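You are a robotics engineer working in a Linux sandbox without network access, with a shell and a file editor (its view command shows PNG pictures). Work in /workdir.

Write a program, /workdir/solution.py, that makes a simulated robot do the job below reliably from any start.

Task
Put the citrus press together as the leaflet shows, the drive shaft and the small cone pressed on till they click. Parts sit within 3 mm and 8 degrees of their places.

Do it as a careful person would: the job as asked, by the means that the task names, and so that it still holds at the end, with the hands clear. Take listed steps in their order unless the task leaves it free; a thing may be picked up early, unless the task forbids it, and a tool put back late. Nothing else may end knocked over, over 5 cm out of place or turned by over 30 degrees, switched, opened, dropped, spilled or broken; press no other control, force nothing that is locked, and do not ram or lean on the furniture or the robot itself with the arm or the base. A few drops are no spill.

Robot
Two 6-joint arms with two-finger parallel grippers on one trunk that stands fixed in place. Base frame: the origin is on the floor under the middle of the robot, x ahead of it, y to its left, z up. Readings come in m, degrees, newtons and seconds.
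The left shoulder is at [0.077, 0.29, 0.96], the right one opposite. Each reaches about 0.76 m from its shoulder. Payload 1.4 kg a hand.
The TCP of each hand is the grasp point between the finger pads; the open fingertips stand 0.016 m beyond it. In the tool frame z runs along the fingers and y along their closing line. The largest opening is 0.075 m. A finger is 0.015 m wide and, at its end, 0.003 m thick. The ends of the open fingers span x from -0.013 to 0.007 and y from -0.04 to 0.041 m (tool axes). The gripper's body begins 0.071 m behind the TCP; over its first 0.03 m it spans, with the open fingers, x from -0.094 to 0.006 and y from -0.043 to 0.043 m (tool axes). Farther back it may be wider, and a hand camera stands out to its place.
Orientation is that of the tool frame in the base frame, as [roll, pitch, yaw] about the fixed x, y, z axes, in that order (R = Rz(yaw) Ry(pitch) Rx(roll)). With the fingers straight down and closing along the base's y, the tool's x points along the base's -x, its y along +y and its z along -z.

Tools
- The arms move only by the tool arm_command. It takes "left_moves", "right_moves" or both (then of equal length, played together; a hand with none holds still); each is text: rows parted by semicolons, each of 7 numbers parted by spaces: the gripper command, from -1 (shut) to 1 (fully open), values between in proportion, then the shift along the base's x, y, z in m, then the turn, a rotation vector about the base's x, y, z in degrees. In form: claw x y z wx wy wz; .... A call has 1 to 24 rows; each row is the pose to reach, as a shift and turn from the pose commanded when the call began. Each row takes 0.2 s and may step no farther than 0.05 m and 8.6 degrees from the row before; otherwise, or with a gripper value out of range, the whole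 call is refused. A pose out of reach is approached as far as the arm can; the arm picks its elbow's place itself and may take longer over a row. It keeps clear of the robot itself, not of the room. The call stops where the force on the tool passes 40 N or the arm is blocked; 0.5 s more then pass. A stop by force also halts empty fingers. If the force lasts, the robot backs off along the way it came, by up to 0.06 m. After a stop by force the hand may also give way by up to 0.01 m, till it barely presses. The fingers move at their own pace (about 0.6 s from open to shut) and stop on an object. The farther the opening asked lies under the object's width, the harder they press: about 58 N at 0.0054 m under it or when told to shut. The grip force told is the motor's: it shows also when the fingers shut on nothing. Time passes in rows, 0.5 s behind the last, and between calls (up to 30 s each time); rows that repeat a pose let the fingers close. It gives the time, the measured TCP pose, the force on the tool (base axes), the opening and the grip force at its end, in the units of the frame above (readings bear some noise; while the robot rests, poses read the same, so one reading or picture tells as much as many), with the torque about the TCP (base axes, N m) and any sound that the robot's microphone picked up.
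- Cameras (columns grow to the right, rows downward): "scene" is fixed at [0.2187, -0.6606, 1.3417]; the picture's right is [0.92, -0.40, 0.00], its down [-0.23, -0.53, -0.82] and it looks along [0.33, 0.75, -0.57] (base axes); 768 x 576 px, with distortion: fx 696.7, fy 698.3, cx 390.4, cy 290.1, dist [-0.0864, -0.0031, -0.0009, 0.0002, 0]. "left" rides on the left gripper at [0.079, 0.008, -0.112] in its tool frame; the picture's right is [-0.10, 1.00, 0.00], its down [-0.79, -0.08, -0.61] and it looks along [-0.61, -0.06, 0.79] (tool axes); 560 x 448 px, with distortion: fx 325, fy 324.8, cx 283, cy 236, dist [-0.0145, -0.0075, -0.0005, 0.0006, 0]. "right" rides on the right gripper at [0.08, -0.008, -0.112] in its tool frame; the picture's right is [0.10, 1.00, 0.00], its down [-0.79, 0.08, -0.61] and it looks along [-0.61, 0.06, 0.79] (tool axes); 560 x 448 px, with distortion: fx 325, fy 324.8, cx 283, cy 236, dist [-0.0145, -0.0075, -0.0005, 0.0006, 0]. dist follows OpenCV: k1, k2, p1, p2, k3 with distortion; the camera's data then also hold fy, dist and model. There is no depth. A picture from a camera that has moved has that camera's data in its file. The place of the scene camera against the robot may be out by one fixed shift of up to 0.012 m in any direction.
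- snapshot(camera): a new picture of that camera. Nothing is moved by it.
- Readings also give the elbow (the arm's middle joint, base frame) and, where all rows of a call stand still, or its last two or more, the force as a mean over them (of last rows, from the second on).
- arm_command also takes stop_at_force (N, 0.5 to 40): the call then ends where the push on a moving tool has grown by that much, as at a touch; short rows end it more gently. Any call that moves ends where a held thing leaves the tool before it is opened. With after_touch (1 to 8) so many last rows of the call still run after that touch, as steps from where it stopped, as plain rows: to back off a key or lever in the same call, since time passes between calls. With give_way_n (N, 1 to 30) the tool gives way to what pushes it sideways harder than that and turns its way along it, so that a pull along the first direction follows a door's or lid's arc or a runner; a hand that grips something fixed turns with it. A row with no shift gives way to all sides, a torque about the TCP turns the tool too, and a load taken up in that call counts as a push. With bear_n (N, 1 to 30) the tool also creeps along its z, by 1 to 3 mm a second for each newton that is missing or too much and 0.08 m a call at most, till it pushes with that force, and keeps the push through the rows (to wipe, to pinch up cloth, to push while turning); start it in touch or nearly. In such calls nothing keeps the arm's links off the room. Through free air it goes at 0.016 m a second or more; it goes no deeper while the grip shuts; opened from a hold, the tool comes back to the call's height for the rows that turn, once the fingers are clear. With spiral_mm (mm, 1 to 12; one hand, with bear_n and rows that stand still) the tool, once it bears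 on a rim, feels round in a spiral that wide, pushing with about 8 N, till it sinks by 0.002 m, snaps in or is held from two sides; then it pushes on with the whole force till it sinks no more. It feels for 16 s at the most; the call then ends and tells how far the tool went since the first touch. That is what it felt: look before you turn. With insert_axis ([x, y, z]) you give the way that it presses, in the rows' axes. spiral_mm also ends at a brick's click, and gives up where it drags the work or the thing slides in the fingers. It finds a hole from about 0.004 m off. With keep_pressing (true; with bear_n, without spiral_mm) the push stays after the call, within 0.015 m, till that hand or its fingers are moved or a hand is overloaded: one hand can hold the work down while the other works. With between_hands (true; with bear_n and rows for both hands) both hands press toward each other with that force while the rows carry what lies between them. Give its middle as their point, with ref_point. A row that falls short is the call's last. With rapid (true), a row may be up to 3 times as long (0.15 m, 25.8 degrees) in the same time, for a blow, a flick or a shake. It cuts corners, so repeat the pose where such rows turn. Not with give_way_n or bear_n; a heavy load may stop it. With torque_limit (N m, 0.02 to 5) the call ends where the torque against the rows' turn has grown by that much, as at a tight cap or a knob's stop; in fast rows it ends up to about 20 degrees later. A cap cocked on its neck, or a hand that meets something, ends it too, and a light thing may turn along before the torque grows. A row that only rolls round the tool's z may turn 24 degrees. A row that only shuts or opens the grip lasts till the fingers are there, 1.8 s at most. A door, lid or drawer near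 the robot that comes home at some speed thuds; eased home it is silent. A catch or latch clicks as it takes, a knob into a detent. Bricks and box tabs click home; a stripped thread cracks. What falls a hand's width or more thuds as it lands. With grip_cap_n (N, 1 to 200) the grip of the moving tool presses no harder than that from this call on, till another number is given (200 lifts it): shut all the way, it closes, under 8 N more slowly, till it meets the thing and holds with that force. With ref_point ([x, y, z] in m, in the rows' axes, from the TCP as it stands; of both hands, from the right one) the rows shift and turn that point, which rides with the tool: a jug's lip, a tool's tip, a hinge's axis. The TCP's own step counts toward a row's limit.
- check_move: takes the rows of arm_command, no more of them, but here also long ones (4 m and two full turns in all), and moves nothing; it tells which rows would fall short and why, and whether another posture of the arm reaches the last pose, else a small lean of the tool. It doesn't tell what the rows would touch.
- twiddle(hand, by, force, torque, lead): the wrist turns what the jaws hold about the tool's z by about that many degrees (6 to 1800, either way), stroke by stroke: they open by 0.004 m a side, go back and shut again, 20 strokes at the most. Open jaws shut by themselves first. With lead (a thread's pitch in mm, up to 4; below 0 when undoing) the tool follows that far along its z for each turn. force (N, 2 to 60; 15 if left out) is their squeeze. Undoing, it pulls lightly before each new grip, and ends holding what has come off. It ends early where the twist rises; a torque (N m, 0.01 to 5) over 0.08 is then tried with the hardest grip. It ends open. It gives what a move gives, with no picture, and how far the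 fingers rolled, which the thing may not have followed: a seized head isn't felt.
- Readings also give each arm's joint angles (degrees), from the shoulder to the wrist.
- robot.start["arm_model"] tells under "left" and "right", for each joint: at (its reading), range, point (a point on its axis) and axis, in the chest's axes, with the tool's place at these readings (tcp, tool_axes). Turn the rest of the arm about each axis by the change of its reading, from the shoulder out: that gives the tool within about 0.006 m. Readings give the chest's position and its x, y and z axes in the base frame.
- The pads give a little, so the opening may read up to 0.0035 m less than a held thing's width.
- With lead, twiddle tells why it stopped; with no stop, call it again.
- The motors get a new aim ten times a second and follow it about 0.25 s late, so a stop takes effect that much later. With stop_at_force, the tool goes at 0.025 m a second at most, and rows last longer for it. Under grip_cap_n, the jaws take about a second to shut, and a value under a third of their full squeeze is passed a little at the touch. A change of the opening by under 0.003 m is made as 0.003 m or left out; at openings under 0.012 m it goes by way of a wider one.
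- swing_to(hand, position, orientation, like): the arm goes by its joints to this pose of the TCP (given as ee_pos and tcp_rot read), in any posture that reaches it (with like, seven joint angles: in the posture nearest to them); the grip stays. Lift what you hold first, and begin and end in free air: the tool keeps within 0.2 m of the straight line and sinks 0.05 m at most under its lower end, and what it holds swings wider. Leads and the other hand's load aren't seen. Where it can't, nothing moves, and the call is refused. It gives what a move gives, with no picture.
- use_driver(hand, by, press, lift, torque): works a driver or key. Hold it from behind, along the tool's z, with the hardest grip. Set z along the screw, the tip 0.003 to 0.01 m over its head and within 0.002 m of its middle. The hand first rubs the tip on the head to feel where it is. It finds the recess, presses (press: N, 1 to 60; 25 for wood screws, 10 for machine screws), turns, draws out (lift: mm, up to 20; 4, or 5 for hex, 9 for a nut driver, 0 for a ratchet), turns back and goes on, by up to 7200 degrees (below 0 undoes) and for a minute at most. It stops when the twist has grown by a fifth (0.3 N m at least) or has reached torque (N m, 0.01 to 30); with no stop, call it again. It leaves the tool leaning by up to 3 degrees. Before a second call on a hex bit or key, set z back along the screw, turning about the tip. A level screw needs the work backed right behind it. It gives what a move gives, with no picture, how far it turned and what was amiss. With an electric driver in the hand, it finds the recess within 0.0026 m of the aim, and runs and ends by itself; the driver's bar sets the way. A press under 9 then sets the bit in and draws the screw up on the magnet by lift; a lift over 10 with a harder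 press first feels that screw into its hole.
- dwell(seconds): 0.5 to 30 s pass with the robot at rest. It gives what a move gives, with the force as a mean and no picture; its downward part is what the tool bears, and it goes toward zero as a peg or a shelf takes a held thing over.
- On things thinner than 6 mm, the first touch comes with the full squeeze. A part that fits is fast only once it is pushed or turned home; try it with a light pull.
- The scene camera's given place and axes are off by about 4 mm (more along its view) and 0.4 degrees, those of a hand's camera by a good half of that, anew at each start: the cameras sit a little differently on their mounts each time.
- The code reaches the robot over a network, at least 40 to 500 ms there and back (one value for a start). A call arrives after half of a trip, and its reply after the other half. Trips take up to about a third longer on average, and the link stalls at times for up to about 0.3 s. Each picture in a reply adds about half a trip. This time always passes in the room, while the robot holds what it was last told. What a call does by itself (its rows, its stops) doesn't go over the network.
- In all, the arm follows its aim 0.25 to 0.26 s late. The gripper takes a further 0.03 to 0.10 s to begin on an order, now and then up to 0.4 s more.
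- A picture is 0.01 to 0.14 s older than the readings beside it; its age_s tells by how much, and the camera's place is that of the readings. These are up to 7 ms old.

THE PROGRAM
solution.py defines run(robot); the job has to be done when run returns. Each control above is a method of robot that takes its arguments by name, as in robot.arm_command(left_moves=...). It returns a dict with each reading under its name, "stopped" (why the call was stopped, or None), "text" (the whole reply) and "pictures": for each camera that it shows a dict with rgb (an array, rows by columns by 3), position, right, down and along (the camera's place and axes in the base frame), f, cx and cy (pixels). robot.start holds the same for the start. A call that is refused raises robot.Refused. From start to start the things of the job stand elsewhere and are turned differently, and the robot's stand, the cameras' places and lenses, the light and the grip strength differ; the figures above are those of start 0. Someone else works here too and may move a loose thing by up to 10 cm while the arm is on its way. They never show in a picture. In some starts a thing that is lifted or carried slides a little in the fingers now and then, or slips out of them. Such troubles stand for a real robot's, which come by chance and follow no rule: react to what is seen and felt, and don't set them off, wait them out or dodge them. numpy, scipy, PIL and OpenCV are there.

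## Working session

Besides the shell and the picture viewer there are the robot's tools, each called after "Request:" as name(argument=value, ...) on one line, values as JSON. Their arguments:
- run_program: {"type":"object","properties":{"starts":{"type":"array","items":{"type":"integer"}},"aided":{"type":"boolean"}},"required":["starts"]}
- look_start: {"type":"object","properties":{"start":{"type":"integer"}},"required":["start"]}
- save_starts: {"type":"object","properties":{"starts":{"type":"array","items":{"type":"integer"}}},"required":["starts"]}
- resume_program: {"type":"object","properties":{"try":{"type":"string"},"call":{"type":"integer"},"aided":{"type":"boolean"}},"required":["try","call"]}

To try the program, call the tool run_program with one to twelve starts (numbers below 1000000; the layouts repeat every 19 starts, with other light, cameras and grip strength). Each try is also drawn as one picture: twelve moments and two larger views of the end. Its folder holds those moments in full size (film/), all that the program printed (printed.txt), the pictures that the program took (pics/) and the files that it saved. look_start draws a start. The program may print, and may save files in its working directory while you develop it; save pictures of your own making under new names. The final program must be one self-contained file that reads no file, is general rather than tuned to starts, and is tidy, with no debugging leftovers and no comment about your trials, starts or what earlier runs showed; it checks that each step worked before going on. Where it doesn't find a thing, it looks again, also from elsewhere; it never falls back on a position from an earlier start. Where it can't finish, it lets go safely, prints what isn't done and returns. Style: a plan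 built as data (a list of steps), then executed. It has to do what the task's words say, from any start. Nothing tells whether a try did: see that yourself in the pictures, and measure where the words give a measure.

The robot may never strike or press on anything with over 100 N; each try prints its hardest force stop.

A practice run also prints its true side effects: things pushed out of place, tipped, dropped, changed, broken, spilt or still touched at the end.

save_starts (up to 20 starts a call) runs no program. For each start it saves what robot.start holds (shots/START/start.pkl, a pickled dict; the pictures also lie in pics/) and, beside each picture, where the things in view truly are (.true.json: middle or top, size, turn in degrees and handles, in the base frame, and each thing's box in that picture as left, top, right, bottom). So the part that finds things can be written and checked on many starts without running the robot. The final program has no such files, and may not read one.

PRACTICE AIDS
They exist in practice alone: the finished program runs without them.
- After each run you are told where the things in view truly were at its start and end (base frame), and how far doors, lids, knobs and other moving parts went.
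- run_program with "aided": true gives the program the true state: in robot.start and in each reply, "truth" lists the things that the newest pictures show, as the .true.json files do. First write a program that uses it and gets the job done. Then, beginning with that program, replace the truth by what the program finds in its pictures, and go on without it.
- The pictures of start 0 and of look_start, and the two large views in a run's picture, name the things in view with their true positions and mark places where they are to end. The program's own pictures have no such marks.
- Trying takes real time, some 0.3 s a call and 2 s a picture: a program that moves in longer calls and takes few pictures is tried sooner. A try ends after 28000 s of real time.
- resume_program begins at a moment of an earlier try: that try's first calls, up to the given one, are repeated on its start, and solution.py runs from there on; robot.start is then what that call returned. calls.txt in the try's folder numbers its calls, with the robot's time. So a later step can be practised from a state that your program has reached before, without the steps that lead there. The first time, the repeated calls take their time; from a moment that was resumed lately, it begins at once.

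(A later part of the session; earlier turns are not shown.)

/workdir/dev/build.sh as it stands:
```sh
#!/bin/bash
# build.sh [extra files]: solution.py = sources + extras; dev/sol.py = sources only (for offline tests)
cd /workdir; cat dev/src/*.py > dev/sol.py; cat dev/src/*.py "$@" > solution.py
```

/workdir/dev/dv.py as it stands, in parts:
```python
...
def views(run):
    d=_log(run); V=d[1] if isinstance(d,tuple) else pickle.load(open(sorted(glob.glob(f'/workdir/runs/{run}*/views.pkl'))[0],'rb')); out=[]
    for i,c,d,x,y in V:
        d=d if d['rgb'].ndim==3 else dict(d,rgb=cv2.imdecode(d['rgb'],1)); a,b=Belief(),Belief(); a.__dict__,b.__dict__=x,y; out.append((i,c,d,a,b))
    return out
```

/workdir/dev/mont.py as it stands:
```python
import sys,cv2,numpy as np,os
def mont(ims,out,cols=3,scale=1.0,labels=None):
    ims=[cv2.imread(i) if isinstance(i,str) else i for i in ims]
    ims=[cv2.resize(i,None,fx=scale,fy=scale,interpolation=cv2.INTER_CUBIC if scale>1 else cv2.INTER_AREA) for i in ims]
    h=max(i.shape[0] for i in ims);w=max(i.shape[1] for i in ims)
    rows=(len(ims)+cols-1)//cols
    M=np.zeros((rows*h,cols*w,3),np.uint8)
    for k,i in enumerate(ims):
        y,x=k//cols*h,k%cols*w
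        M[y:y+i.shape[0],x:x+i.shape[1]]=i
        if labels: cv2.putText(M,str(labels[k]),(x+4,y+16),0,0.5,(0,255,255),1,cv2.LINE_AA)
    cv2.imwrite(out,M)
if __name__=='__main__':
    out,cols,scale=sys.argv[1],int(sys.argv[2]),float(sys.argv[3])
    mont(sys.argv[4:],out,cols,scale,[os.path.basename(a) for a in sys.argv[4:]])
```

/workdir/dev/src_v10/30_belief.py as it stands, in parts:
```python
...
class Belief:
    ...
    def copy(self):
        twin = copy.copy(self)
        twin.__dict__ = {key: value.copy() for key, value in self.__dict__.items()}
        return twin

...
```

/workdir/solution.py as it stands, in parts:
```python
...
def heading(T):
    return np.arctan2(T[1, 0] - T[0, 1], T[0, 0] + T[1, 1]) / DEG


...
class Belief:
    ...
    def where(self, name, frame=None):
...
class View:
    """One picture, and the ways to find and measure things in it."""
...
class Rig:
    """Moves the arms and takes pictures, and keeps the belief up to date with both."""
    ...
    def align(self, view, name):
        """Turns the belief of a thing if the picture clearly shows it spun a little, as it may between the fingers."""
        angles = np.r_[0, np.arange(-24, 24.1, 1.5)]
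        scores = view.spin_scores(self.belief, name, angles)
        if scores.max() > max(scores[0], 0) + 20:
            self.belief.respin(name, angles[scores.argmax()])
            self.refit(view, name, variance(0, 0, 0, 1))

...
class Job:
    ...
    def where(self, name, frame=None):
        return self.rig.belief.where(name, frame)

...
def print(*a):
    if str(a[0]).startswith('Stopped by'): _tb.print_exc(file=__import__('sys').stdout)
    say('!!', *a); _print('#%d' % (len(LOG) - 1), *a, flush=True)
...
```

```bash
cd /workdir && dev/build.sh && python -c "import solution; print('ok')" && grep -c "" solution.py && grep -n "hook\|pickle\|open(" solution.py; cat > tmp/al3.py <<'EOF'
import sys; sys.path.insert(0,'/workdir/dev')
from dv import *
for run,ats in (('024_start127',(157,178,181,220,240)),('024_start146',(159,177,180,221)),('019_start83',(135,140,152)),('019_start79',(175,)),('018_start71',(344,))):
    for i,c,d,x,y in views(run):
        if i in ats:
            r=Rig.__new__(Rig); r.belief=y; h=heading(y.where('jug')); r.align(View(c,d),'jug'); print(run,i,'%.1f -> %.1f'%(h,heading(r.belief.where('jug'))), 'base %.1f'%heading(y.where('base')))
EOF
python tmp/al3.py; cp -r dev/src dev/src_v11; cp solution.py dev/final_v11.py
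```

```text
ok
1955
024_start127 157 -87.9 -> -87.9 base -87.9
024_start127 178 -89.3 -> -72.4 base -88.3
024_start127 181 -89.1 -> -72.6 base -88.4
024_start127 220 -88.3 -> -88.3 base -88.0
024_start127 240 -87.0 -> -108.9 base -87.4
024_start146 159 -89.0 -> -89.0 base -88.7
024_start146 177 -90.5 -> -69.7 base -88.8
024_start146 180 -90.4 -> -69.7 base -89.0
024_start146 221 -88.6 -> -88.6 base -88.6
019_start83 135 48.9 -> 48.9 base -89.9
019_start83 140 -89.7 -> -96.2 base -89.9
019_start83 152 -90.2 -> -97.0 base -90.0
019_start79 175 -84.4 -> -81.0 base -80.4
018_start71 344 -89.7 -> -89.7 base -89.5
```

Request:
run_program(starts=[161,162,163,164,165,166,167,169,170,171,178,179], aided=false)

```text
start 161: the program ran to its end; ended at 762 s after 454 calls; force stops 0; side effects: none; picture: runs/025_start161/film.png
truly, at the start (base frame, m): citrus press base middle [0.534, 0.026, 0.772], turned -89.0 degrees; seal ring middle [0.309, 0.046, 0.745], turned 35.0 degrees; juice jug middle [0.578, 0.177, 0.766], turned 46.0 degrees; pulp strainer middle [0.571, -0.104, 0.752], turned -91.0 degrees; pulp wiper middle [0.44, 0.187, 0.753], turned -91.0 degrees; large cone middle [0.326, -0.107, 0.765], turned 28.0 degrees; dust cover middle [0.446, -0.102, 0.787], turned -87.0 degrees; drive shaft middle [0.335, 0.205, 0.79], turned -109.0 degrees; small cone middle [0.379, 0.09, 0.759], turned -21.0 degrees; shaft holder middle [0.335, 0.205, 0.751], turned -109.0 degrees; green jar lid middle [0.365, 0.43, 0.746], turned -90.0 degrees; clear dome middle [0.535, 0.355, 0.782], turned -90.0 degrees; red jar lid middle [0.365, 0.52, 0.746], turned -90.0 degrees
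truly, at the end (base frame, m): citrus press base middle [0.534, 0.023, 0.772], turned -90.0 degrees; juice jug middle [0.533, 0.017, 0.816], turned -90.0 degrees; pulp strainer middle [0.533, 0.024, 0.847], turned -92.0 degrees; large cone middle [0.533, 0.023, 0.896], turned 57.0 degrees; dust cover middle [0.533, 0.025, 0.899], turned -73.0 degrees; shaft holder middle [0.334, 0.204, 0.751], turned -109.0 degrees; clear dome middle [0.535, 0.355, 0.782], turned -90.0 degrees
jug: it is not where it was
The citrus press is together.

start 162: the program ran to its end; ended at 635 s after 436 calls; force stops 0; side effects: none; picture: runs/025_start162/film.png
truly, at the start (base frame, m): citrus press base middle [0.514, -0.085, 0.772], turned -86.0 degrees; seal ring middle [0.346, 0.164, 0.745], turned 118.0 degrees; juice jug middle [0.579, 0.08, 0.766], turned 50.0 degrees; pulp strainer middle [0.58, -0.21, 0.752], turned -90.0 degrees; pulp wiper middle [0.445, 0.08, 0.753], turned -90.0 degrees; large cone middle [0.332, -0.164, 0.765], turned -63.0 degrees; dust cover middle [0.438, -0.223, 0.787], turned -88.0 degrees; drive shaft middle [0.362, 0.07, 0.79], turned -84.0 degrees; small cone middle [0.363, -0.037, 0.759], turned -102.0 degrees; shaft holder middle [0.362, 0.07, 0.751], turned -84.0 degrees; green jar lid middle [0.365, 0.33, 0.746], turned -90.0 degrees; clear dome middle [0.535, 0.255, 0.782], turned -90.0 degrees; leaflet middle [0.719, -0.065, 0.885], turned -90.0 degrees; red jar lid middle [0.365, 0.42, 0.746], turned -90.0 degrees
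truly, at the end (base frame, m): citrus press base middle [0.514, -0.085, 0.772], turned -86.0 degrees; seal ring middle [0.513, -0.085, 0.795], turned 87.0 degrees; juice jug middle [0.514, -0.092, 0.816], turned -86.0 degrees; pulp strainer middle [0.513, -0.086, 0.847], turned -100.0 degrees; pulp wiper middle [0.514, -0.085, 0.855], turned -85.0 degrees; large cone middle [0.513, -0.085, 0.896], turned -58.0 degrees; dust cover middle [0.513, -0.086, 0.899], turned -69.0 degrees; drive shaft middle [0.514, -0.085, 0.836], turned -86.0 degrees; small cone middle [0.514, -0.085, 0.887], turned -85.0 degrees; orange yoghurt jar middle [0.428, 0.68, 0.773], turned -90.0 degrees; yoghurt maker middle [0.53, 0.475, 0.766], turned -90.0 degrees; blue yoghurt jar middle [0.51, 0.635, 0.773], turned -90.0 degrees; clear dome middle [0.535, 0.255, 0.782], turned -90.0 degrees; green yoghurt jar middle [0.595, 0.635, 0.773], turned -90.0 degrees
The citrus press is together.

start 163: the program ran to its end; ended at 757 s after 467 calls; force stops 0; side effects: none; picture: runs/025_start163/film.png
truly, at the start (base frame, m): citrus press base middle [0.603, -0.025, 0.772], turned -96.0 degrees; seal ring middle [0.333, 0.182, 0.745], turned -53.0 degrees; juice jug middle [0.629, 0.13, 0.766], turned 50.0 degrees; pulp strainer middle [0.612, -0.17, 0.752], turned -89.0 degrees; pulp wiper middle [0.414, 0.239, 0.753], turned -92.0 degrees; large cone middle [0.369, -0.066, 0.765], turned -81.0 degrees; dust cover middle [0.472, -0.052, 0.787], turned -90.0 degrees; drive shaft middle [0.409, 0.111, 0.79], turned -103.0 degrees; small cone middle [0.484, -0.17, 0.759], turned -114.0 degrees; shaft holder middle [0.409, 0.111, 0.751], turned -103.0 degrees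; green jar lid middle [0.415, 0.38, 0.746], turned -90.0 degrees; clear dome middle [0.585, 0.305, 0.782], turned -90.0 degrees; red jar lid middle [0.415, 0.47, 0.746], turned -90.0 degrees
truly, at the end (base frame, m): citrus press base middle [0.602, -0.031, 0.772], turned -95.0 degrees; seal ring middle [0.602, -0.031, 0.795], turned -82.0 degrees; juice jug middle [0.601, -0.038, 0.816], turned -94.0 degrees; pulp strainer middle [0.601, -0.031, 0.847], turned -79.0 degrees; pulp wiper middle [0.603, -0.03, 0.855], turned -95.0 degrees; large cone middle [0.602, -0.031, 0.896], turned -86.0 degrees; dust cover middle [0.601, -0.032, 0.899], turned -94.0 degrees; drive shaft middle [0.602, -0.031, 0.836], turned -95.0 degrees; red jar lid middle [0.415, 0.47, 0.746], turned -90.0 degrees; green jar lid middle [0.415, 0.38, 0.746], turned -90.0 degrees; orange jar lid middle [0.415, 0.56, 0.746], turned -90.0 degrees; yoghurt maker middle [0.58, 0.525, 0.766], turned -90.0 degrees; clear dome middle [0.585, 0.305, 0.782], turned -90.0 degrees; orange yoghurt jar middle [0.478, 0.73, 0.773], turned -90.0 degrees; shaft holder middle [0.407, 0.112, 0.751], turned -102.0 degrees; blue yoghurt jar middle [0.56, 0.685, 0.773], turned -90.0 degrees
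The citrus press is together.

start 164: the program ran to its end; ended at 640 s after 428 calls; force stops 0; side effects: none; picture: runs/025_start164/film.png
truly, at the start (base frame, m): citrus press base middle [0.552, 0.024, 0.772], turned -175.0 degrees; seal ring middle [0.371, -0.074, 0.745], turned 94.0 degrees; juice jug middle [0.629, 0.18, 0.766], turned 50.0 degrees; pulp strainer middle [0.62, -0.12, 0.752], turned -82.0 degrees; pulp wiper middle [0.477, 0.205, 0.753], turned -98.0 degrees; large cone middle [0.424, -0.001, 0.765], turned 151.0 degrees; dust cover middle [0.495, -0.123, 0.787], turned -92.0 degrees; drive shaft middle [0.378, 0.214, 0.79], turned -80.0 degrees; small cone middle [0.366, 0.114, 0.759], turned 149.0 degrees; shaft holder middle [0.378, 0.214, 0.751], turned -80.0 degrees; green jar lid middle [0.415, 0.43, 0.746], turned -90.0 degrees; clear dome middle [0.585, 0.355, 0.782], turned -90.0 degrees
truly, at the end (base frame, m): citrus press base middle [0.552, 0.024, 0.772], turned -175.0 degrees; seal ring middle [0.551, 0.024, 0.795], turned 101.0 degrees; juice jug middle [0.544, 0.024, 0.816], turned -176.0 degrees; pulp strainer middle [0.551, 0.024, 0.847], turned -17.0 degrees; pulp wiper middle [0.552, 0.024, 0.855], turned -175.0 degrees; large cone middle [0.551, 0.025, 0.896], turned 141.0 degrees; dust cover middle [0.55, 0.025, 0.899], turned -71.0 degrees; drive shaft middle [0.552, 0.024, 0.836], turned -85.0 degrees; green jar lid middle [0.415, 0.43, 0.746], turned -90.0 degrees; red jar lid middle [0.415, 0.52, 0.746], turned -90.0 degrees; orange jar lid middle [0.415, 0.61, 0.746], turned -90.0 degrees; shaft holder middle [0.378, 0.214, 0.751], turned -80.0 degrees; clear dome middle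 [0.585, 0.355, 0.782], turned -90.0 degrees; yoghurt maker middle [0.58, 0.575, 0.766], turned -90.0 degrees; orange yoghurt jar middle [0.478, 0.78, 0.773], turned -90.0 degrees
The citrus press is together.

start 165: the program ran to its end; ended at 943 s after 582 calls; force stops 0; side effects: none; picture: runs/025_start165/film.png
truly, at the start (base frame, m): citrus press base middle [0.417, -0.027, 0.772], turned -88.0 degrees; seal ring middle [0.326, -0.032, 0.745], turned -168.0 degrees; juice jug middle [0.479, 0.13, 0.766], turned 50.0 degrees; pulp strainer middle [0.467, -0.178, 0.752], turned 91.0 degrees; pulp wiper middle [0.274, 0.16, 0.753], turned -5.0 degrees; large cone middle [0.219, -0.178, 0.765], turned 81.0 degrees; dust cover middle [0.346, -0.16, 0.787], turned -91.0 degrees; drive shaft middle [0.278, 0.053, 0.79], turned -63.0 degrees; small cone middle [0.232, -0.031, 0.759], turned 98.0 degrees; shaft holder middle [0.278, 0.053, 0.751], turned -63.0 degrees; clear dome middle [0.435, 0.305, 0.782], turned -90.0 degrees; green jar lid middle [0.265, 0.38, 0.746], turned -90.0 degrees; leaflet middle [0.619, -0.015, 0.885], turned -90.0 degrees
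truly, at the end (base frame, m): citrus press base middle [0.418, -0.03, 0.772], turned -85.0 degrees; seal ring middle [0.419, -0.03, 0.795], turned -108.0 degrees; juice jug middle [0.419, -0.037, 0.816], turned -86.0 degrees; pulp strainer middle [0.418, -0.03, 0.847], turned 109.0 degrees; pulp wiper middle [0.418, -0.03, 0.855], turned -86.0 degrees; large cone middle [0.418, -0.029, 0.896], turned -125.0 degrees; dust cover middle [0.417, -0.031, 0.899], turned -72.0 degrees; drive shaft middle [0.418, -0.03, 0.836], turned -86.0 degrees; small cone middle [0.418, -0.03, 0.887], turned -178.0 degrees; red jar lid middle [0.265, 0.47, 0.746], turned -90.0 degrees; green jar lid middle [0.265, 0.38, 0.746], turned -90.0 degrees; orange jar lid middle [0.265, 0.56, 0.746], turned -90.0 degrees; yoghurt maker middle [0.43, 0.525, 0.766], turned -90.0 degrees; clear dome middle [0.435, 0.305, 0.782], turned -90.0 degrees; blue yoghurt jar middle [0.41, 0.685, 0.773], turned -90.0 degrees; leaflet middle [0.619, 0.525, 0.885], turned -90.0 degrees
seal ring: it is not where it was
small cone: it does not find its way in
small cone: it does not find its way in
The citrus press is together.

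start 166: the program ran to its end; ended at 754 s after 441 calls; force stops 0; side effects: none; picture: runs/025_start166/film.png
truly, at the start (base frame, m): citrus press base middle [0.415, 0.085, 0.772], turned -90.0 degrees; seal ring middle [0.261, 0.318, 0.745], turned -6.0 degrees; juice jug middle [0.479, 0.23, 0.766], turned 50.0 degrees; pulp strainer middle [0.47, -0.047, 0.752], turned -99.0 degrees; pulp wiper middle [0.341, 0.202, 0.753], turned -89.0 degrees; large cone middle [0.217, -0.05, 0.765], turned -16.0 degrees; dust cover middle [0.331, -0.055, 0.787], turned 90.0 degrees; drive shaft middle [0.25, 0.193, 0.79], turned -106.0 degrees; small cone middle [0.287, 0.068, 0.759], turned -117.0 degrees; shaft holder middle [0.25, 0.193, 0.751], turned -106.0 degrees; clear dome middle [0.435, 0.405, 0.782], turned -90.0 degrees; green jar lid middle [0.265, 0.48, 0.746], turned -90.0 degrees; leaflet middle [0.619, 0.085, 0.885], turned -90.0 degrees
truly, at the end (base frame, m): citrus press base middle [0.413, 0.083, 0.772], turned -85.0 degrees; juice jug middle [0.413, 0.076, 0.816], turned -82.0 degrees; pulp strainer middle [0.412, 0.083, 0.847], turned -84.0 degrees; pulp wiper middle [0.413, 0.083, 0.855], turned -86.0 degrees; large cone middle [0.412, 0.083, 0.896], turned 150.0 degrees; dust cover middle [0.412, 0.084, 0.899], turned 120.0 degrees; drive shaft middle [0.413, 0.083, 0.836], turned -88.0 degrees; clear dome middle [0.435, 0.405, 0.782], turned -90.0 degrees; shaft holder middle [0.25, 0.192, 0.751], turned -106.0 degrees; leaflet middle [0.619, 0.625, 0.885], turned -90.0 degrees
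large cone: stopped in row 5 (left hand): the held thing left the tool; the commanded pose is now the measured one
large cone: it slipped out of the fingers
The citrus press is together.

start 167: the program ran to its end; ended at 680 s after 450 calls; force stops 0; side effects: none; picture: runs/025_start167/film.png
truly, at the start (base frame, m): citrus press base middle [0.485, -0.123, 0.772], turned -84.0 degrees; seal ring middle [0.308, -0.077, 0.745], turned -170.0 degrees; juice jug middle [0.529, 0.03, 0.766], turned 50.0 degrees; pulp strainer middle [0.53, -0.26, 0.752], turned -90.0 degrees; pulp wiper middle [0.389, -0.007, 0.753], turned -88.0 degrees; large cone middle [0.28, -0.266, 0.765], turned -48.0 degrees; dust cover middle [0.397, -0.26, 0.787], turned -90.0 degrees; drive shaft middle [0.293, 0.014, 0.79], turned -113.0 degrees; small cone middle [0.352, -0.158, 0.759], turned -9.0 degrees; shaft holder middle [0.293, 0.014, 0.751], turned -113.0 degrees; green jar lid middle [0.315, 0.28, 0.746], turned -90.0 degrees; clear dome middle [0.485, 0.205, 0.782], turned -90.0 degrees; leaflet middle [0.669, -0.115, 0.885], turned -90.0 degrees; red jar lid middle [0.315, 0.37, 0.746], turned -90.0 degrees; orange jar lid middle [0.315, 0.46, 0.746], turned -90.0 degrees
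truly, at the end (base frame, m): citrus press base middle [0.484, -0.124, 0.772], turned -77.0 degrees; juice jug middle [0.484, -0.131, 0.816], turned -78.0 degrees; pulp strainer middle [0.483, -0.125, 0.847], turned -93.0 degrees; pulp wiper middle [0.484, -0.124, 0.855], turned -80.0 degrees; large cone middle [0.483, -0.125, 0.896], turned 65.0 degrees; dust cover middle [0.482, -0.125, 0.899], turned -80.0 degrees; drive shaft middle [0.484, -0.124, 0.836], turned -169.0 degrees; small cone middle [0.484, -0.124, 0.887], turned 8.0 degrees; orange jar lid middle [0.315, 0.46, 0.746], turned -90.0 degrees; red jar lid middle [0.315, 0.37, 0.746], turned -90.0 degrees; green jar lid middle [0.315, 0.28, 0.746], turned -90.0 degrees; orange yoghurt jar middle [0.378, 0.63, 0.773], turned -90.0 degrees; yoghurt maker middle [0.48, 0.425, 0.766], turned -90.0 degrees; leaflet middle [0.669, 0.425, 0.885], turned -90.0 degrees
The citrus press is together.

start 169: the program ran to its end; ended at 670 s after 447 calls; force stops 0; side effects: none; picture: runs/025_start169/film.png
truly, at the start (base frame, m): citrus press base middle [0.395, -0.041, 0.772], turned 0.0 degrees; seal ring middle [0.498, -0.054, 0.745], turned 152.0 degrees; juice jug middle [0.529, 0.13, 0.766], turned 50.0 degrees; pulp strainer middle [0.525, -0.191, 0.752], turned 93.0 degrees; pulp wiper middle [0.363, 0.154, 0.753], turned -88.0 degrees; large cone middle [0.278, -0.173, 0.765], turned 135.0 degrees; dust cover middle [0.397, -0.16, 0.787], turned -90.0 degrees; drive shaft middle [0.267, 0.146, 0.79], turned -118.0 degrees; small cone middle [0.284, 0.044, 0.759], turned 51.0 degrees; shaft holder middle [0.267, 0.146, 0.751], turned -118.0 degrees; clear dome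 middle [0.485, 0.305, 0.782], turned -90.0 degrees; green jar lid middle [0.315, 0.38, 0.746], turned -90.0 degrees; red jar lid middle [0.315, 0.47, 0.746], turned -90.0 degrees; leaflet middle [0.669, -0.015, 0.885], turned -90.0 degrees
truly, at the end (base frame, m): citrus press base middle [0.395, -0.041, 0.772], turned 0.0 degrees; seal ring middle [0.394, -0.041, 0.795], turned -109.0 degrees; juice jug middle [0.401, -0.041, 0.816], turned 0.0 degrees; pulp strainer middle [0.394, -0.042, 0.847], turned 107.0 degrees; pulp wiper middle [0.395, -0.041, 0.855], turned -90.0 degrees; large cone middle [0.394, -0.041, 0.896], turned 149.0 degrees; dust cover middle [0.393, -0.043, 0.899], turned -75.0 degrees; drive shaft middle [0.395, -0.041, 0.836], turned 178.0 degrees; red jar lid middle [0.315, 0.47, 0.746], turned -90.0 degrees; green jar lid middle [0.315, 0.38, 0.746], turned -90.0 degrees; orange jar lid middle [0.315, 0.56, 0.746], turned -90.0 degrees; yoghurt maker middle [0.48, 0.525, 0.766], turned -90.0 degrees; clear dome middle [0.485, 0.305, 0.782], turned -90.0 degrees; orange yoghurt jar middle [0.378, 0.73, 0.773], turned -90.0 degrees; blue yoghurt jar middle [0.46, 0.685, 0.773], turned -90.0 degrees; shaft holder middle [0.267, 0.145, 0.751], turned -118.0 degrees
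seal ring: it is not where it was
seal ring: it is not where it was
The citrus press is together.

start 170: the program ran to its end; ended at 625 s after 388 calls; force stops 0; side effects: none; picture: runs/025_start170/film.png
truly, at the start (base frame, m): citrus press base middle [0.431, -0.087, 0.772], turned -91.0 degrees; seal ring middle [0.247, -0.152, 0.745], turned 65.0 degrees; juice jug middle [0.479, 0.08, 0.766], turned 50.0 degrees; pulp strainer middle [0.48, -0.21, 0.752], turned -90.0 degrees; pulp wiper middle [0.337, 0.043, 0.753], turned -86.0 degrees; large cone middle [0.243, -0.227, 0.765], turned 171.0 degrees; dust cover middle [0.35, -0.216, 0.787], turned -89.0 degrees; drive shaft middle [0.237, 0.088, 0.79], turned -97.0 degrees; small cone middle [0.27, -0.077, 0.759], turned -118.0 degrees; shaft holder middle [0.237, 0.088, 0.751], turned -97.0 degrees; clear dome middle [0.435, 0.255, 0.782], turned -90.0 degrees; green jar lid middle [0.265, 0.33, 0.746], turned -90.0 degrees; leaflet middle [0.619, -0.065, 0.885], turned -90.0 degrees; red jar lid middle [0.265, 0.42, 0.746], turned -90.0 degrees
truly, at the end (base frame, m): citrus press base middle [0.427, -0.09, 0.772], turned -86.0 degrees; juice jug middle [0.427, -0.096, 0.816], turned -86.0 degrees; pulp strainer middle [0.427, -0.09, 0.847], turned -56.0 degrees; pulp wiper middle [0.427, -0.09, 0.855], turned -87.0 degrees; large cone middle [0.427, -0.089, 0.896], turned -145.0 degrees; dust cover middle [0.426, -0.091, 0.899], turned -74.0 degrees; drive shaft middle [0.427, -0.09, 0.836], turned -179.0 degrees; clear dome middle [0.435, 0.255, 0.782], turned -90.0 degrees; green yoghurt jar middle [0.495, 0.635, 0.773], turned -90.0 degrees; leaflet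 middle [0.619, 0.475, 0.885], turned -90.0 degrees; shaft holder middle [0.237, 0.088, 0.751], turned -97.0 degrees
The citrus press is together.

start 171: the program ran to its end; ended at 749 s after 460 calls; force stops 0; side effects: none; picture: runs/025_start171/film.png
truly, at the start (base frame, m): citrus press base middle [0.596, -0.067, 0.772], turned -90.0 degrees; seal ring middle [0.397, -0.221, 0.745], turned -131.0 degrees; juice jug middle [0.629, 0.08, 0.766], turned 50.0 degrees; pulp strainer middle [0.629, -0.205, 0.752], turned -91.0 degrees; pulp wiper middle [0.478, 0.041, 0.753], turned -98.0 degrees; large cone middle [0.352, -0.139, 0.765], turned 25.0 degrees; dust cover middle [0.5, -0.202, 0.787], turned -90.0 degrees; drive shaft middle [0.402, 0.128, 0.79], turned -88.0 degrees; small cone middle [0.486, -0.058, 0.759], turned 45.0 degrees; red jar lid middle [0.415, 0.42, 0.746], turned -90.0 degrees; orange jar lid middle [0.415, 0.51, 0.746], turned -90.0 degrees; green jar lid middle [0.415, 0.33, 0.746], turned -90.0 degrees; orange yoghurt jar middle [0.478, 0.68, 0.773], turned -90.0 degrees; yoghurt maker middle [0.58, 0.475, 0.766], turned -90.0 degrees; blue yoghurt jar middle [0.56, 0.635, 0.773], turned -90.0 degrees; shaft holder middle [0.402, 0.128, 0.751], turned -88.0 degrees
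truly, at the end (base frame, m): citrus press base middle [0.596, -0.069, 0.772], turned -88.0 degrees; seal ring middle [0.596, -0.069, 0.795], turned -125.0 degrees; juice jug middle [0.596, -0.076, 0.816], turned -91.0 degrees; pulp strainer middle [0.596, -0.07, 0.847], turned -105.0 degrees; pulp wiper middle [0.597, -0.069, 0.855], turned -88.0 degrees; large cone middle [0.596, -0.07, 0.896], turned 27.0 degrees; dust cover middle [0.595, -0.07, 0.899], turned -87.0 degrees; drive shaft middle [0.596, -0.069, 0.836], turned -89.0 degrees; orange jar lid middle [0.415, 0.51, 0.746], turned -90.0 degrees; orange yoghurt jar middle [0.478, 0.68, 0.773], turned -90.0 degrees; yoghurt maker middle [0.58, 0.475, 0.766], turned -90.0 degrees; blue yoghurt jar middle [0.56, 0.635, 0.773], turned -90.0 degrees; shaft holder middle [0.399, 0.128, 0.751], turned -88.0 degrees; clear dome middle [0.585, 0.255, 0.782], turned -90.0 degrees
The citrus press is together.

start 178: the program ran to its end; ended at 661 s after 438 calls; force stops 0; side effects: none; picture: runs/025_start178/film.png
truly, at the start (base frame, m): citrus press base middle [0.431, -0.024, 0.772], turned -89.0 degrees; seal ring middle [0.207, -0.105, 0.745], turned 31.0 degrees; juice jug middle [0.479, 0.13, 0.766], turned 50.0 degrees; pulp strainer middle [0.468, -0.174, 0.752], turned -87.0 degrees; pulp wiper middle [0.335, 0.104, 0.753], turned -81.0 degrees; large cone middle [0.219, -0.185, 0.765], turned 6.0 degrees; dust cover middle [0.339, -0.158, 0.787], turned -85.0 degrees; drive shaft middle [0.235, 0.07, 0.79], turned -113.0 degrees; small cone middle [0.247, -0.028, 0.759], turned -5.0 degrees; shaft holder middle [0.235, 0.07, 0.751], turned -113.0 degrees; clear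 dome middle [0.435, 0.305, 0.782], turned -90.0 degrees; leaflet middle [0.619, -0.015, 0.885], turned -90.0 degrees
truly, at the end (base frame, m): pulp strainer middle [0.43, -0.024, 0.847], turned -72.0 degrees; pulp wiper middle [0.431, -0.024, 0.855], turned -89.0 degrees; large cone middle [0.431, -0.023, 0.896], turned 109.0 degrees; dust cover middle [0.43, -0.024, 0.899], turned -86.0 degrees; clear dome middle [0.435, 0.305, 0.782], turned -90.0 degrees; leaflet middle [0.619, 0.525, 0.885], turned -90.0 degrees; shaft holder middle [0.234, 0.071, 0.751], turned -113.0 degrees
The citrus press is together.

start 179: the program ran to its end; ended at 838 s after 457 calls; force stops 0; side effects: none; picture: runs/025_start179/film.png
truly, at the start (base frame, m): citrus press base middle [0.371, -0.076, 0.772], turned 92.0 degrees; seal ring middle [0.179, 0.053, 0.745], turned -178.0 degrees; juice jug middle [0.479, 0.08, 0.766], turned 50.0 degrees; pulp strainer middle [0.474, -0.223, 0.752], turned -86.0 degrees; pulp wiper middle [0.311, 0.076, 0.753], turned 68.0 degrees; large cone middle [0.223, -0.098, 0.765], turned 163.0 degrees; dust cover middle [0.33, -0.212, 0.787], turned -83.0 degrees; drive shaft middle [0.217, 0.122, 0.79], turned -84.0 degrees; small cone middle [0.224, -0.219, 0.759], turned 88.0 degrees; shaft holder middle [0.217, 0.122, 0.751], turned -84.0 degrees; clear dome middle [0.435, 0.255, 0.782], turned -90.0 degrees; green jar lid middle [0.265, 0.33, 0.746], turned -90.0 degrees; leaflet middle [0.619, -0.065, 0.885], turned -90.0 degrees; red jar lid middle [0.265, 0.42, 0.746], turned -90.0 degrees
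truly, at the end (base frame, m): pulp strainer middle [0.37, -0.077, 0.847], turned -71.0 degrees; pulp wiper middle [0.371, -0.076, 0.855], turned 94.0 degrees; large cone middle [0.371, -0.077, 0.896], turned 31.0 degrees; dust cover middle [0.37, -0.077, 0.899], turned -65.0 degrees; drive shaft middle [0.371, -0.076, 0.836], turned 3.0 degrees; small cone middle [0.371, -0.076, 0.887], turned 2.0 degrees; red jar lid middle [0.265, 0.42, 0.746], turned -90.0 degrees; orange jar lid middle [0.265, 0.51, 0.746], turned -90.0 degrees; green jar lid middle [0.265, 0.33, 0.746], turned -90.0 degrees; yoghurt maker middle [0.43, 0.475, 0.766], turned -90.0 degrees; orange yoghurt jar middle [0.328, 0.68, 0.773], turned -90.0 degrees; blue yoghurt jar middle [0.41, 0.635, 0.773], turned -90.0 degrees; clear dome middle [0.435, 0.255, 0.782], turned -90.0 degrees; green yoghurt jar middle [0.495, 0.635, 0.773], turned -90.0 degrees; leaflet middle [0.619, 0.475, 0.885], turned -90.0 degrees
The citrus press is together.
```

```bash
cd /workdir && cmp solution.py dev/final_v11.py && echo same && ls runs/025_start178 runs/025_start178/film && cat dev/mont.py && ls runs/025_start165/pics | tail -5 && ls runs/025_start165/pics | wc -l
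```

```text
same
runs/025_start178:
calls.txt
film
film.png
pics
printed.txt
solution.py

runs/025_start178/film:
00_0s.png
01_44s.png
02_75s.png
03_96s.png
04_129s.png
05_162s.png
06_212s.png
07_264s.png
08_329s.png
09_412s.png
10_546s.png
11_661s.png
import sys,cv2,numpy as np,os
def mont(ims,out,cols=3,scale=1.0,labels=None):
    ims=[cv2.imread(i) if isinstance(i,str) else i for i in ims]
    ims=[cv2.resize(i,None,fx=scale,fy=scale,interpolation=cv2.INTER_CUBIC if scale>1 else cv2.INTER_AREA) for i in ims]
    h=max(i.shape[0] for i in ims);w=max(i.shape[1] for i in ims)
    rows=(len(ims)+cols-1)//cols
    M=np.zeros((rows*h,cols*w,3),np.uint8)
    for k,i in enumerate(ims):
        y,x=k//cols*h,k%cols*w
        M[y:y+i.shape[0],x:x+i.shape[1]]=i
        if labels: cv2.putText(M,str(labels[k]),(x+4,y+16),0,0.5,(0,255,255),1,cv2.LINE_AA)
    cv2.imwrite(out,M)
if __name__=='__main__':
    out,cols,scale=sys.argv[1],int(sys.argv[2]),float(sys.argv[3])
    mont(sys.argv[4:],out,cols,scale,[os.path.basename(a) for a in sys.argv[4:]])
605_right.png
614_right.json
614_right.png
632_right.json
632_right.png
162
```

View /workdir/runs/025_start178/film.png

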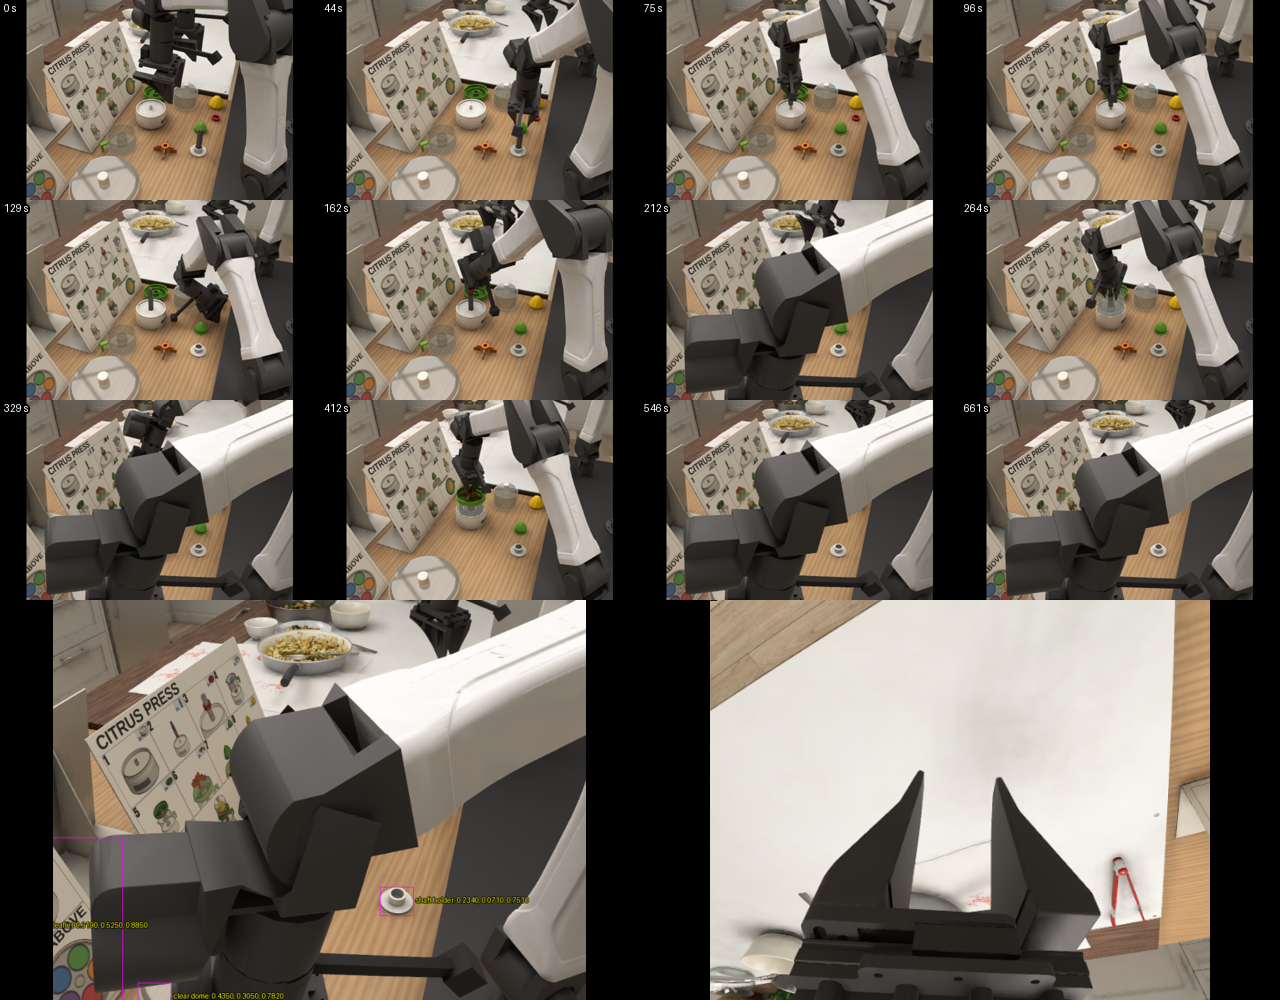

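```bash
cd /workdir && cat tmp/hid.py; head -c 1500 runs/025_start178/calls.txt; echo; for d in runs/025_*; do echo "$d snaps: $(grep -ci 'snap\b' $d/calls.txt) thud: $(grep -ci 'thud' $d/calls.txt)"; done; cat runs/025_start178/printed.txt | head
```

```text
import sys,cv2,glob,os,json,numpy as np
sys.path.insert(0,'dev')
from mont import mont
run=sys.argv[1]; B=eval(sys.argv[2]); ims=[];lab=[]
def crop(f,p,r):
    j=json.load(open(f[:-3]+'json')); j=j.get('camera',j) if 'position' not in j else j
    v=np.array(p)-j['position']; d=v@j['along']
    if d<.05: return None
    u,w=j['cx']+j['f']*(v@j['right'])/d,j['cy']+j['f']*(v@j['down'])/d; s=j['f']*r/d
    im=cv2.imread(f)
    if not(0<u<im.shape[1] and 0<w<im.shape[0]): return None
    k=-110/s; return cv2.warpAffine(im,np.array([[k,0,110-k*u],[0,k,110-k*w]]),(220,220),flags=cv2.INTER_CUBIC)
for kind in ('ring','cone'):
  for s,(x,y) in B.items():
    fs=[f for f in sorted(glob.glob(f'runs/{run}_start{s}/pics/*.png')) if 'scene' not in f]; best=None
    for f in fs:
        c=crop(f,(x,y,.805 if kind=='ring' else .885),.07)
        if c is None: continue
        b,g,r=np.moveaxis(c.astype(float)+8,2,0)
        if kind=='ring': ok=((r/g>2.2)&(g/b<1.45)).sum()>150 and ((g/r>1.25)&(g/b>1.6)).sum()<1500
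        else:
            if ((g/b>2.6)&(r/g>1.05)&(r/g<1.4))[50:170,50:170].sum()>1500: continue
            ok=((g/r>1.25)&(g/b>1.6)).sum()>3000 and ((r/g>1.7)&(g/b>1.6)).sum()>100
        if ok: best=c,f
    ims.append(best[0] if best else np.zeros((220,220,3),np.uint8)); lab.append(f'{s} '+(os.path.basename(best[1])[:-4] if best else '-'))
mont(ims,'tmp/a.png',len(B),1,lab)
1 15.0 s arm_command
2 18.2 s arm_command
3 18.3 s snapshot
4 23.1 s arm_command
5 27.4 s arm_command
6 27.5 s snapshot
7 36.6 s arm_command
8 41.3 s arm_command
9 41.4 s snapshot
10 43.7 s arm_command
11 44.7 s arm_command
12 46.9 s arm_command
13 47.0 s snapshot
14 48.6 s arm_command
15 49.6 s arm_command
16 50.6 s arm_command
17 52.6 s arm_command
18 54.0 s arm_command
19 55.4 s arm_command
20 56.8 s arm_command
21 58.0 s arm_command
22 59.0 s arm_command
23 60.2 s arm_command
24 60.4 s snapshot
25 64.3 s arm_command
26 64.4 s snapshot
27 66.2 s arm_command
28 67.2 s arm_command
29 68.5 s arm_command
30 69.5 s arm_command
31 70.5 s arm_command
32 70.6 s snapshot
33 72.1 s arm_command
34 73.1 s arm_command
35 74.1 s arm_command
36 75.1 s arm_command
37 76.1 s arm_command
38 77.2 s arm_command
39 78.4 s arm_command
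40 79.6 s arm_command
41 80.6 s arm_command
42 81.6 s arm_command
43 82.6 s arm_command
44 83.6 s arm_command
45 84.7 s arm_command
46 85.7 s arm_command
47 86.7 s arm_command
48 87.9 s arm_command
49 88.9 s arm_command
50 90.1 s arm_command
51 91.1 s arm_command
52 92.1 s arm_command
53 93.1 s arm_command
54 94.1 s arm_command
55 95.2 s arm_command
56 96.2 s arm_command
57 97.2 s arm_command
58 98.2 s arm_command
59 99.4 s arm_command
60 101.2 s arm_command
61 103.2 s arm_command
62 105.2 s arm_command
63 106.8 s arm_command
64 108.8 s arm_command
65 111.4 s arm_command
66 111.5 s snapshot
67 122.1 s arm_command
68 123.8 s arm_command
69 123.8 s snapshot
70 125.3
runs/025_start161 snaps: 0 thud: 0
runs/025_start162 snaps: 0 thud: 0
runs/025_start163 snaps: 0 thud: 0
runs/025_start164 snaps: 0 thud: 0
runs/025_start165 snaps: 0 thud: 0
runs/025_start166 snaps: 0 thud: 0
runs/025_start167 snaps: 0 thud: 0
runs/025_start169 snaps: 0 thud: 0
runs/025_start170 snaps: 0 thud: 0
runs/025_start171 snaps: 0 thud: 0
runs/025_start178 snaps: 0 thud: 0
runs/025_start179 snaps: 0 thud: 0
The citrus press is together.
```

```bash
cd /workdir && sed -i "s#mont(ims,'tmp/a.png',len(B),1,lab)#mont(ims,'tmp/a.png',min(len(B),8),1,lab)#" tmp/hid.py && python tmp/hid.py 025 "{161:(.534,.023),163:(.602,-.031),164:(.552,.024),166:(.413,.083),169:(.395,-.041),170:(.427,-.09),178:(.431,-.024),179:(.371,-.076)}" && cp tmp/a.png tmp/b.png && python tmp/hid.py 025 "{167:(.484,-.124),171:(.596,-.069),165:(.418,-.03)}" && cp tmp/a.png tmp/c.png; ls runs/025_start178/pics | grep png | tr '\n' ' '; echo; ls runs/025_start179/pics | grep png | tr '\n' ' '
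```

```text
000_left.png 000_right.png 000_scene.png 004_left.png 008_right.png 012_left.png 017_left.png 030_left.png 033_left.png 040_left.png 081_left.png 085_left.png 089_left.png 096_left.png 101_left.png 105_left.png 107_right.png 120_left.png 122_right.png 161_left.png 165_right.png 169_left.png 172_left.png 176_left.png 182_left.png 194_left.png 207_left.png 211_right.png 214_right.png 218_right.png 225_right.png 228_right.png 233_right.png 251_right.png 283_right.png 288_left.png 291_left.png 298_left.png 302_left.png 306_left.png 323_left.png 326_left.png 329_left.png 336_left.png 338_left.png 340_right.png 343_left.png 345_left.png 377_left.png 381_right.png 384_right.png 391_right.png 393_right.png 408_left.png 411_left.png 418_left.png 423_left.png 428_left.png 442_left.png 446_right.png 449_right.png 454_right.png 457_right.png 464_right.png 483_right.png 
000_left.png 000_right.png 000_scene.png 004_left.png 008_right.png 013_left.png 017_right.png 018_scene.png 023_left.png 027_right.png 031_left.png 035_left.png 049_left.png 053_left.png 057_left.png 097_left.png 102_left.png 107_left.png 114_left.png 116_left.png 132_right.png 137_right.png 142_right.png 146_right.png 151_right.png 153_left.png 164_right.png 166_left.png 186_right.png 190_left.png 192_left.png 196_left.png 204_left.png 207_left.png 221_left.png 242_left.png 246_right.png 248_right.png 254_right.png 258_right.png 261_right.png 265_right.png 276_right.png 298_right.png 303_left.png 307_left.png 314_left.png 317_left.png 321_left.png 358_left.png 362_right.png 366_right.png 370_right.png 374_right.png 376_left.png 380_right.png 382_right.png 407_right.png 411_right.png 414_right.png 422_right.png 425_right.png 430_right.png 459_right.png 462_right.png 465_right.png 470_right.png 474_right.png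 483_right.png 504_right.png 
```

View /workdir/tmp/b.png

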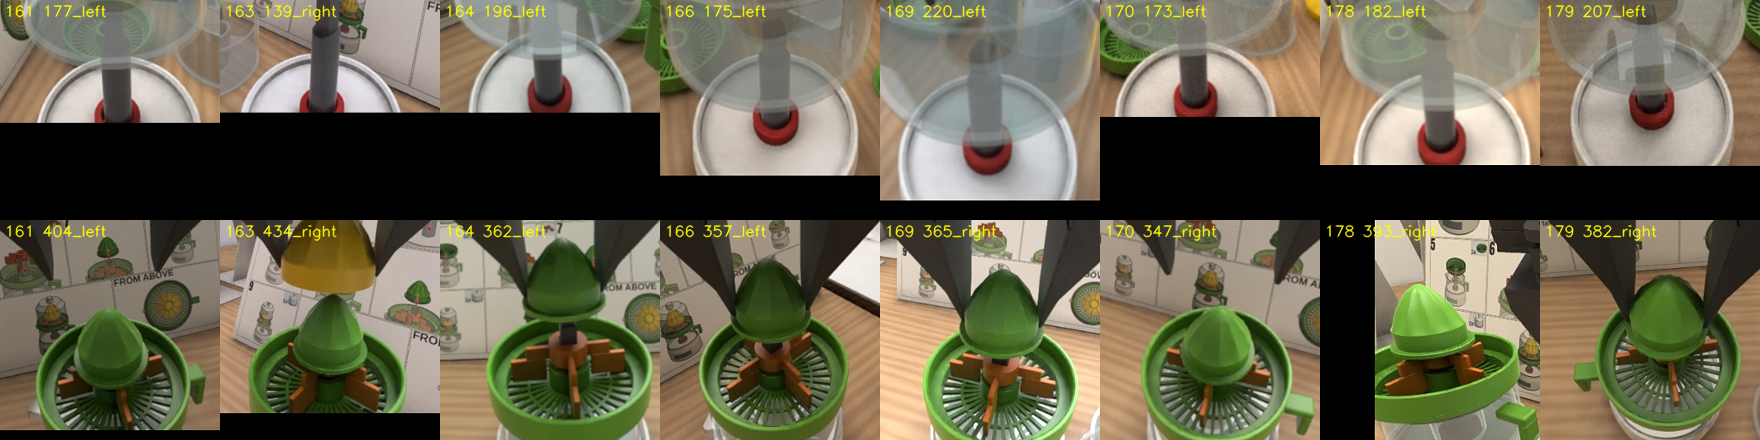

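View /workdir/tmp/c.png

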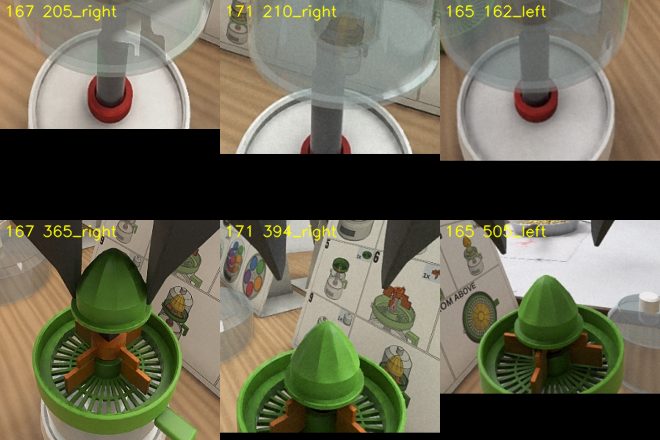

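```bash
cd /workdir && python dev/mont.py tmp/a.png 3 1 runs/025_start178/pics/{211_right,233_right,483_right}.png runs/025_start179/pics/{246_right,276_right,504_right}.png && python - <<'EOF'
import cv2
im=cv2.imread('/workdir/tmp/a.png')
out=im.copy()
for r in range(2):
    for c in range(3):
        out[r*448:(r+1)*448,c*560:(c+1)*560]=im[r*448:(r+1)*448,c*560:(c+1)*560][::-1,::-1]
cv2.imwrite('/workdir/tmp/a.png',out)
EOF
cat runs/025_start178/pics/211_right.json | head -40
```

```text
{"position": [0.3538, -0.2179, 1.0195], "right": [-0.9486, 0.3112, -0.0585], "down": [0.0977, 0.4635, 0.8807], "along": [0.3013, 0.8296, -0.47], "f": 325.0, "cx": 283.0, "cy": 236.0, "fy": 324.8, "dist": [-0.0145, -0.0075, -0.0005, 0.0006, 0], "model": "radial", "age_s": 0.022}
```

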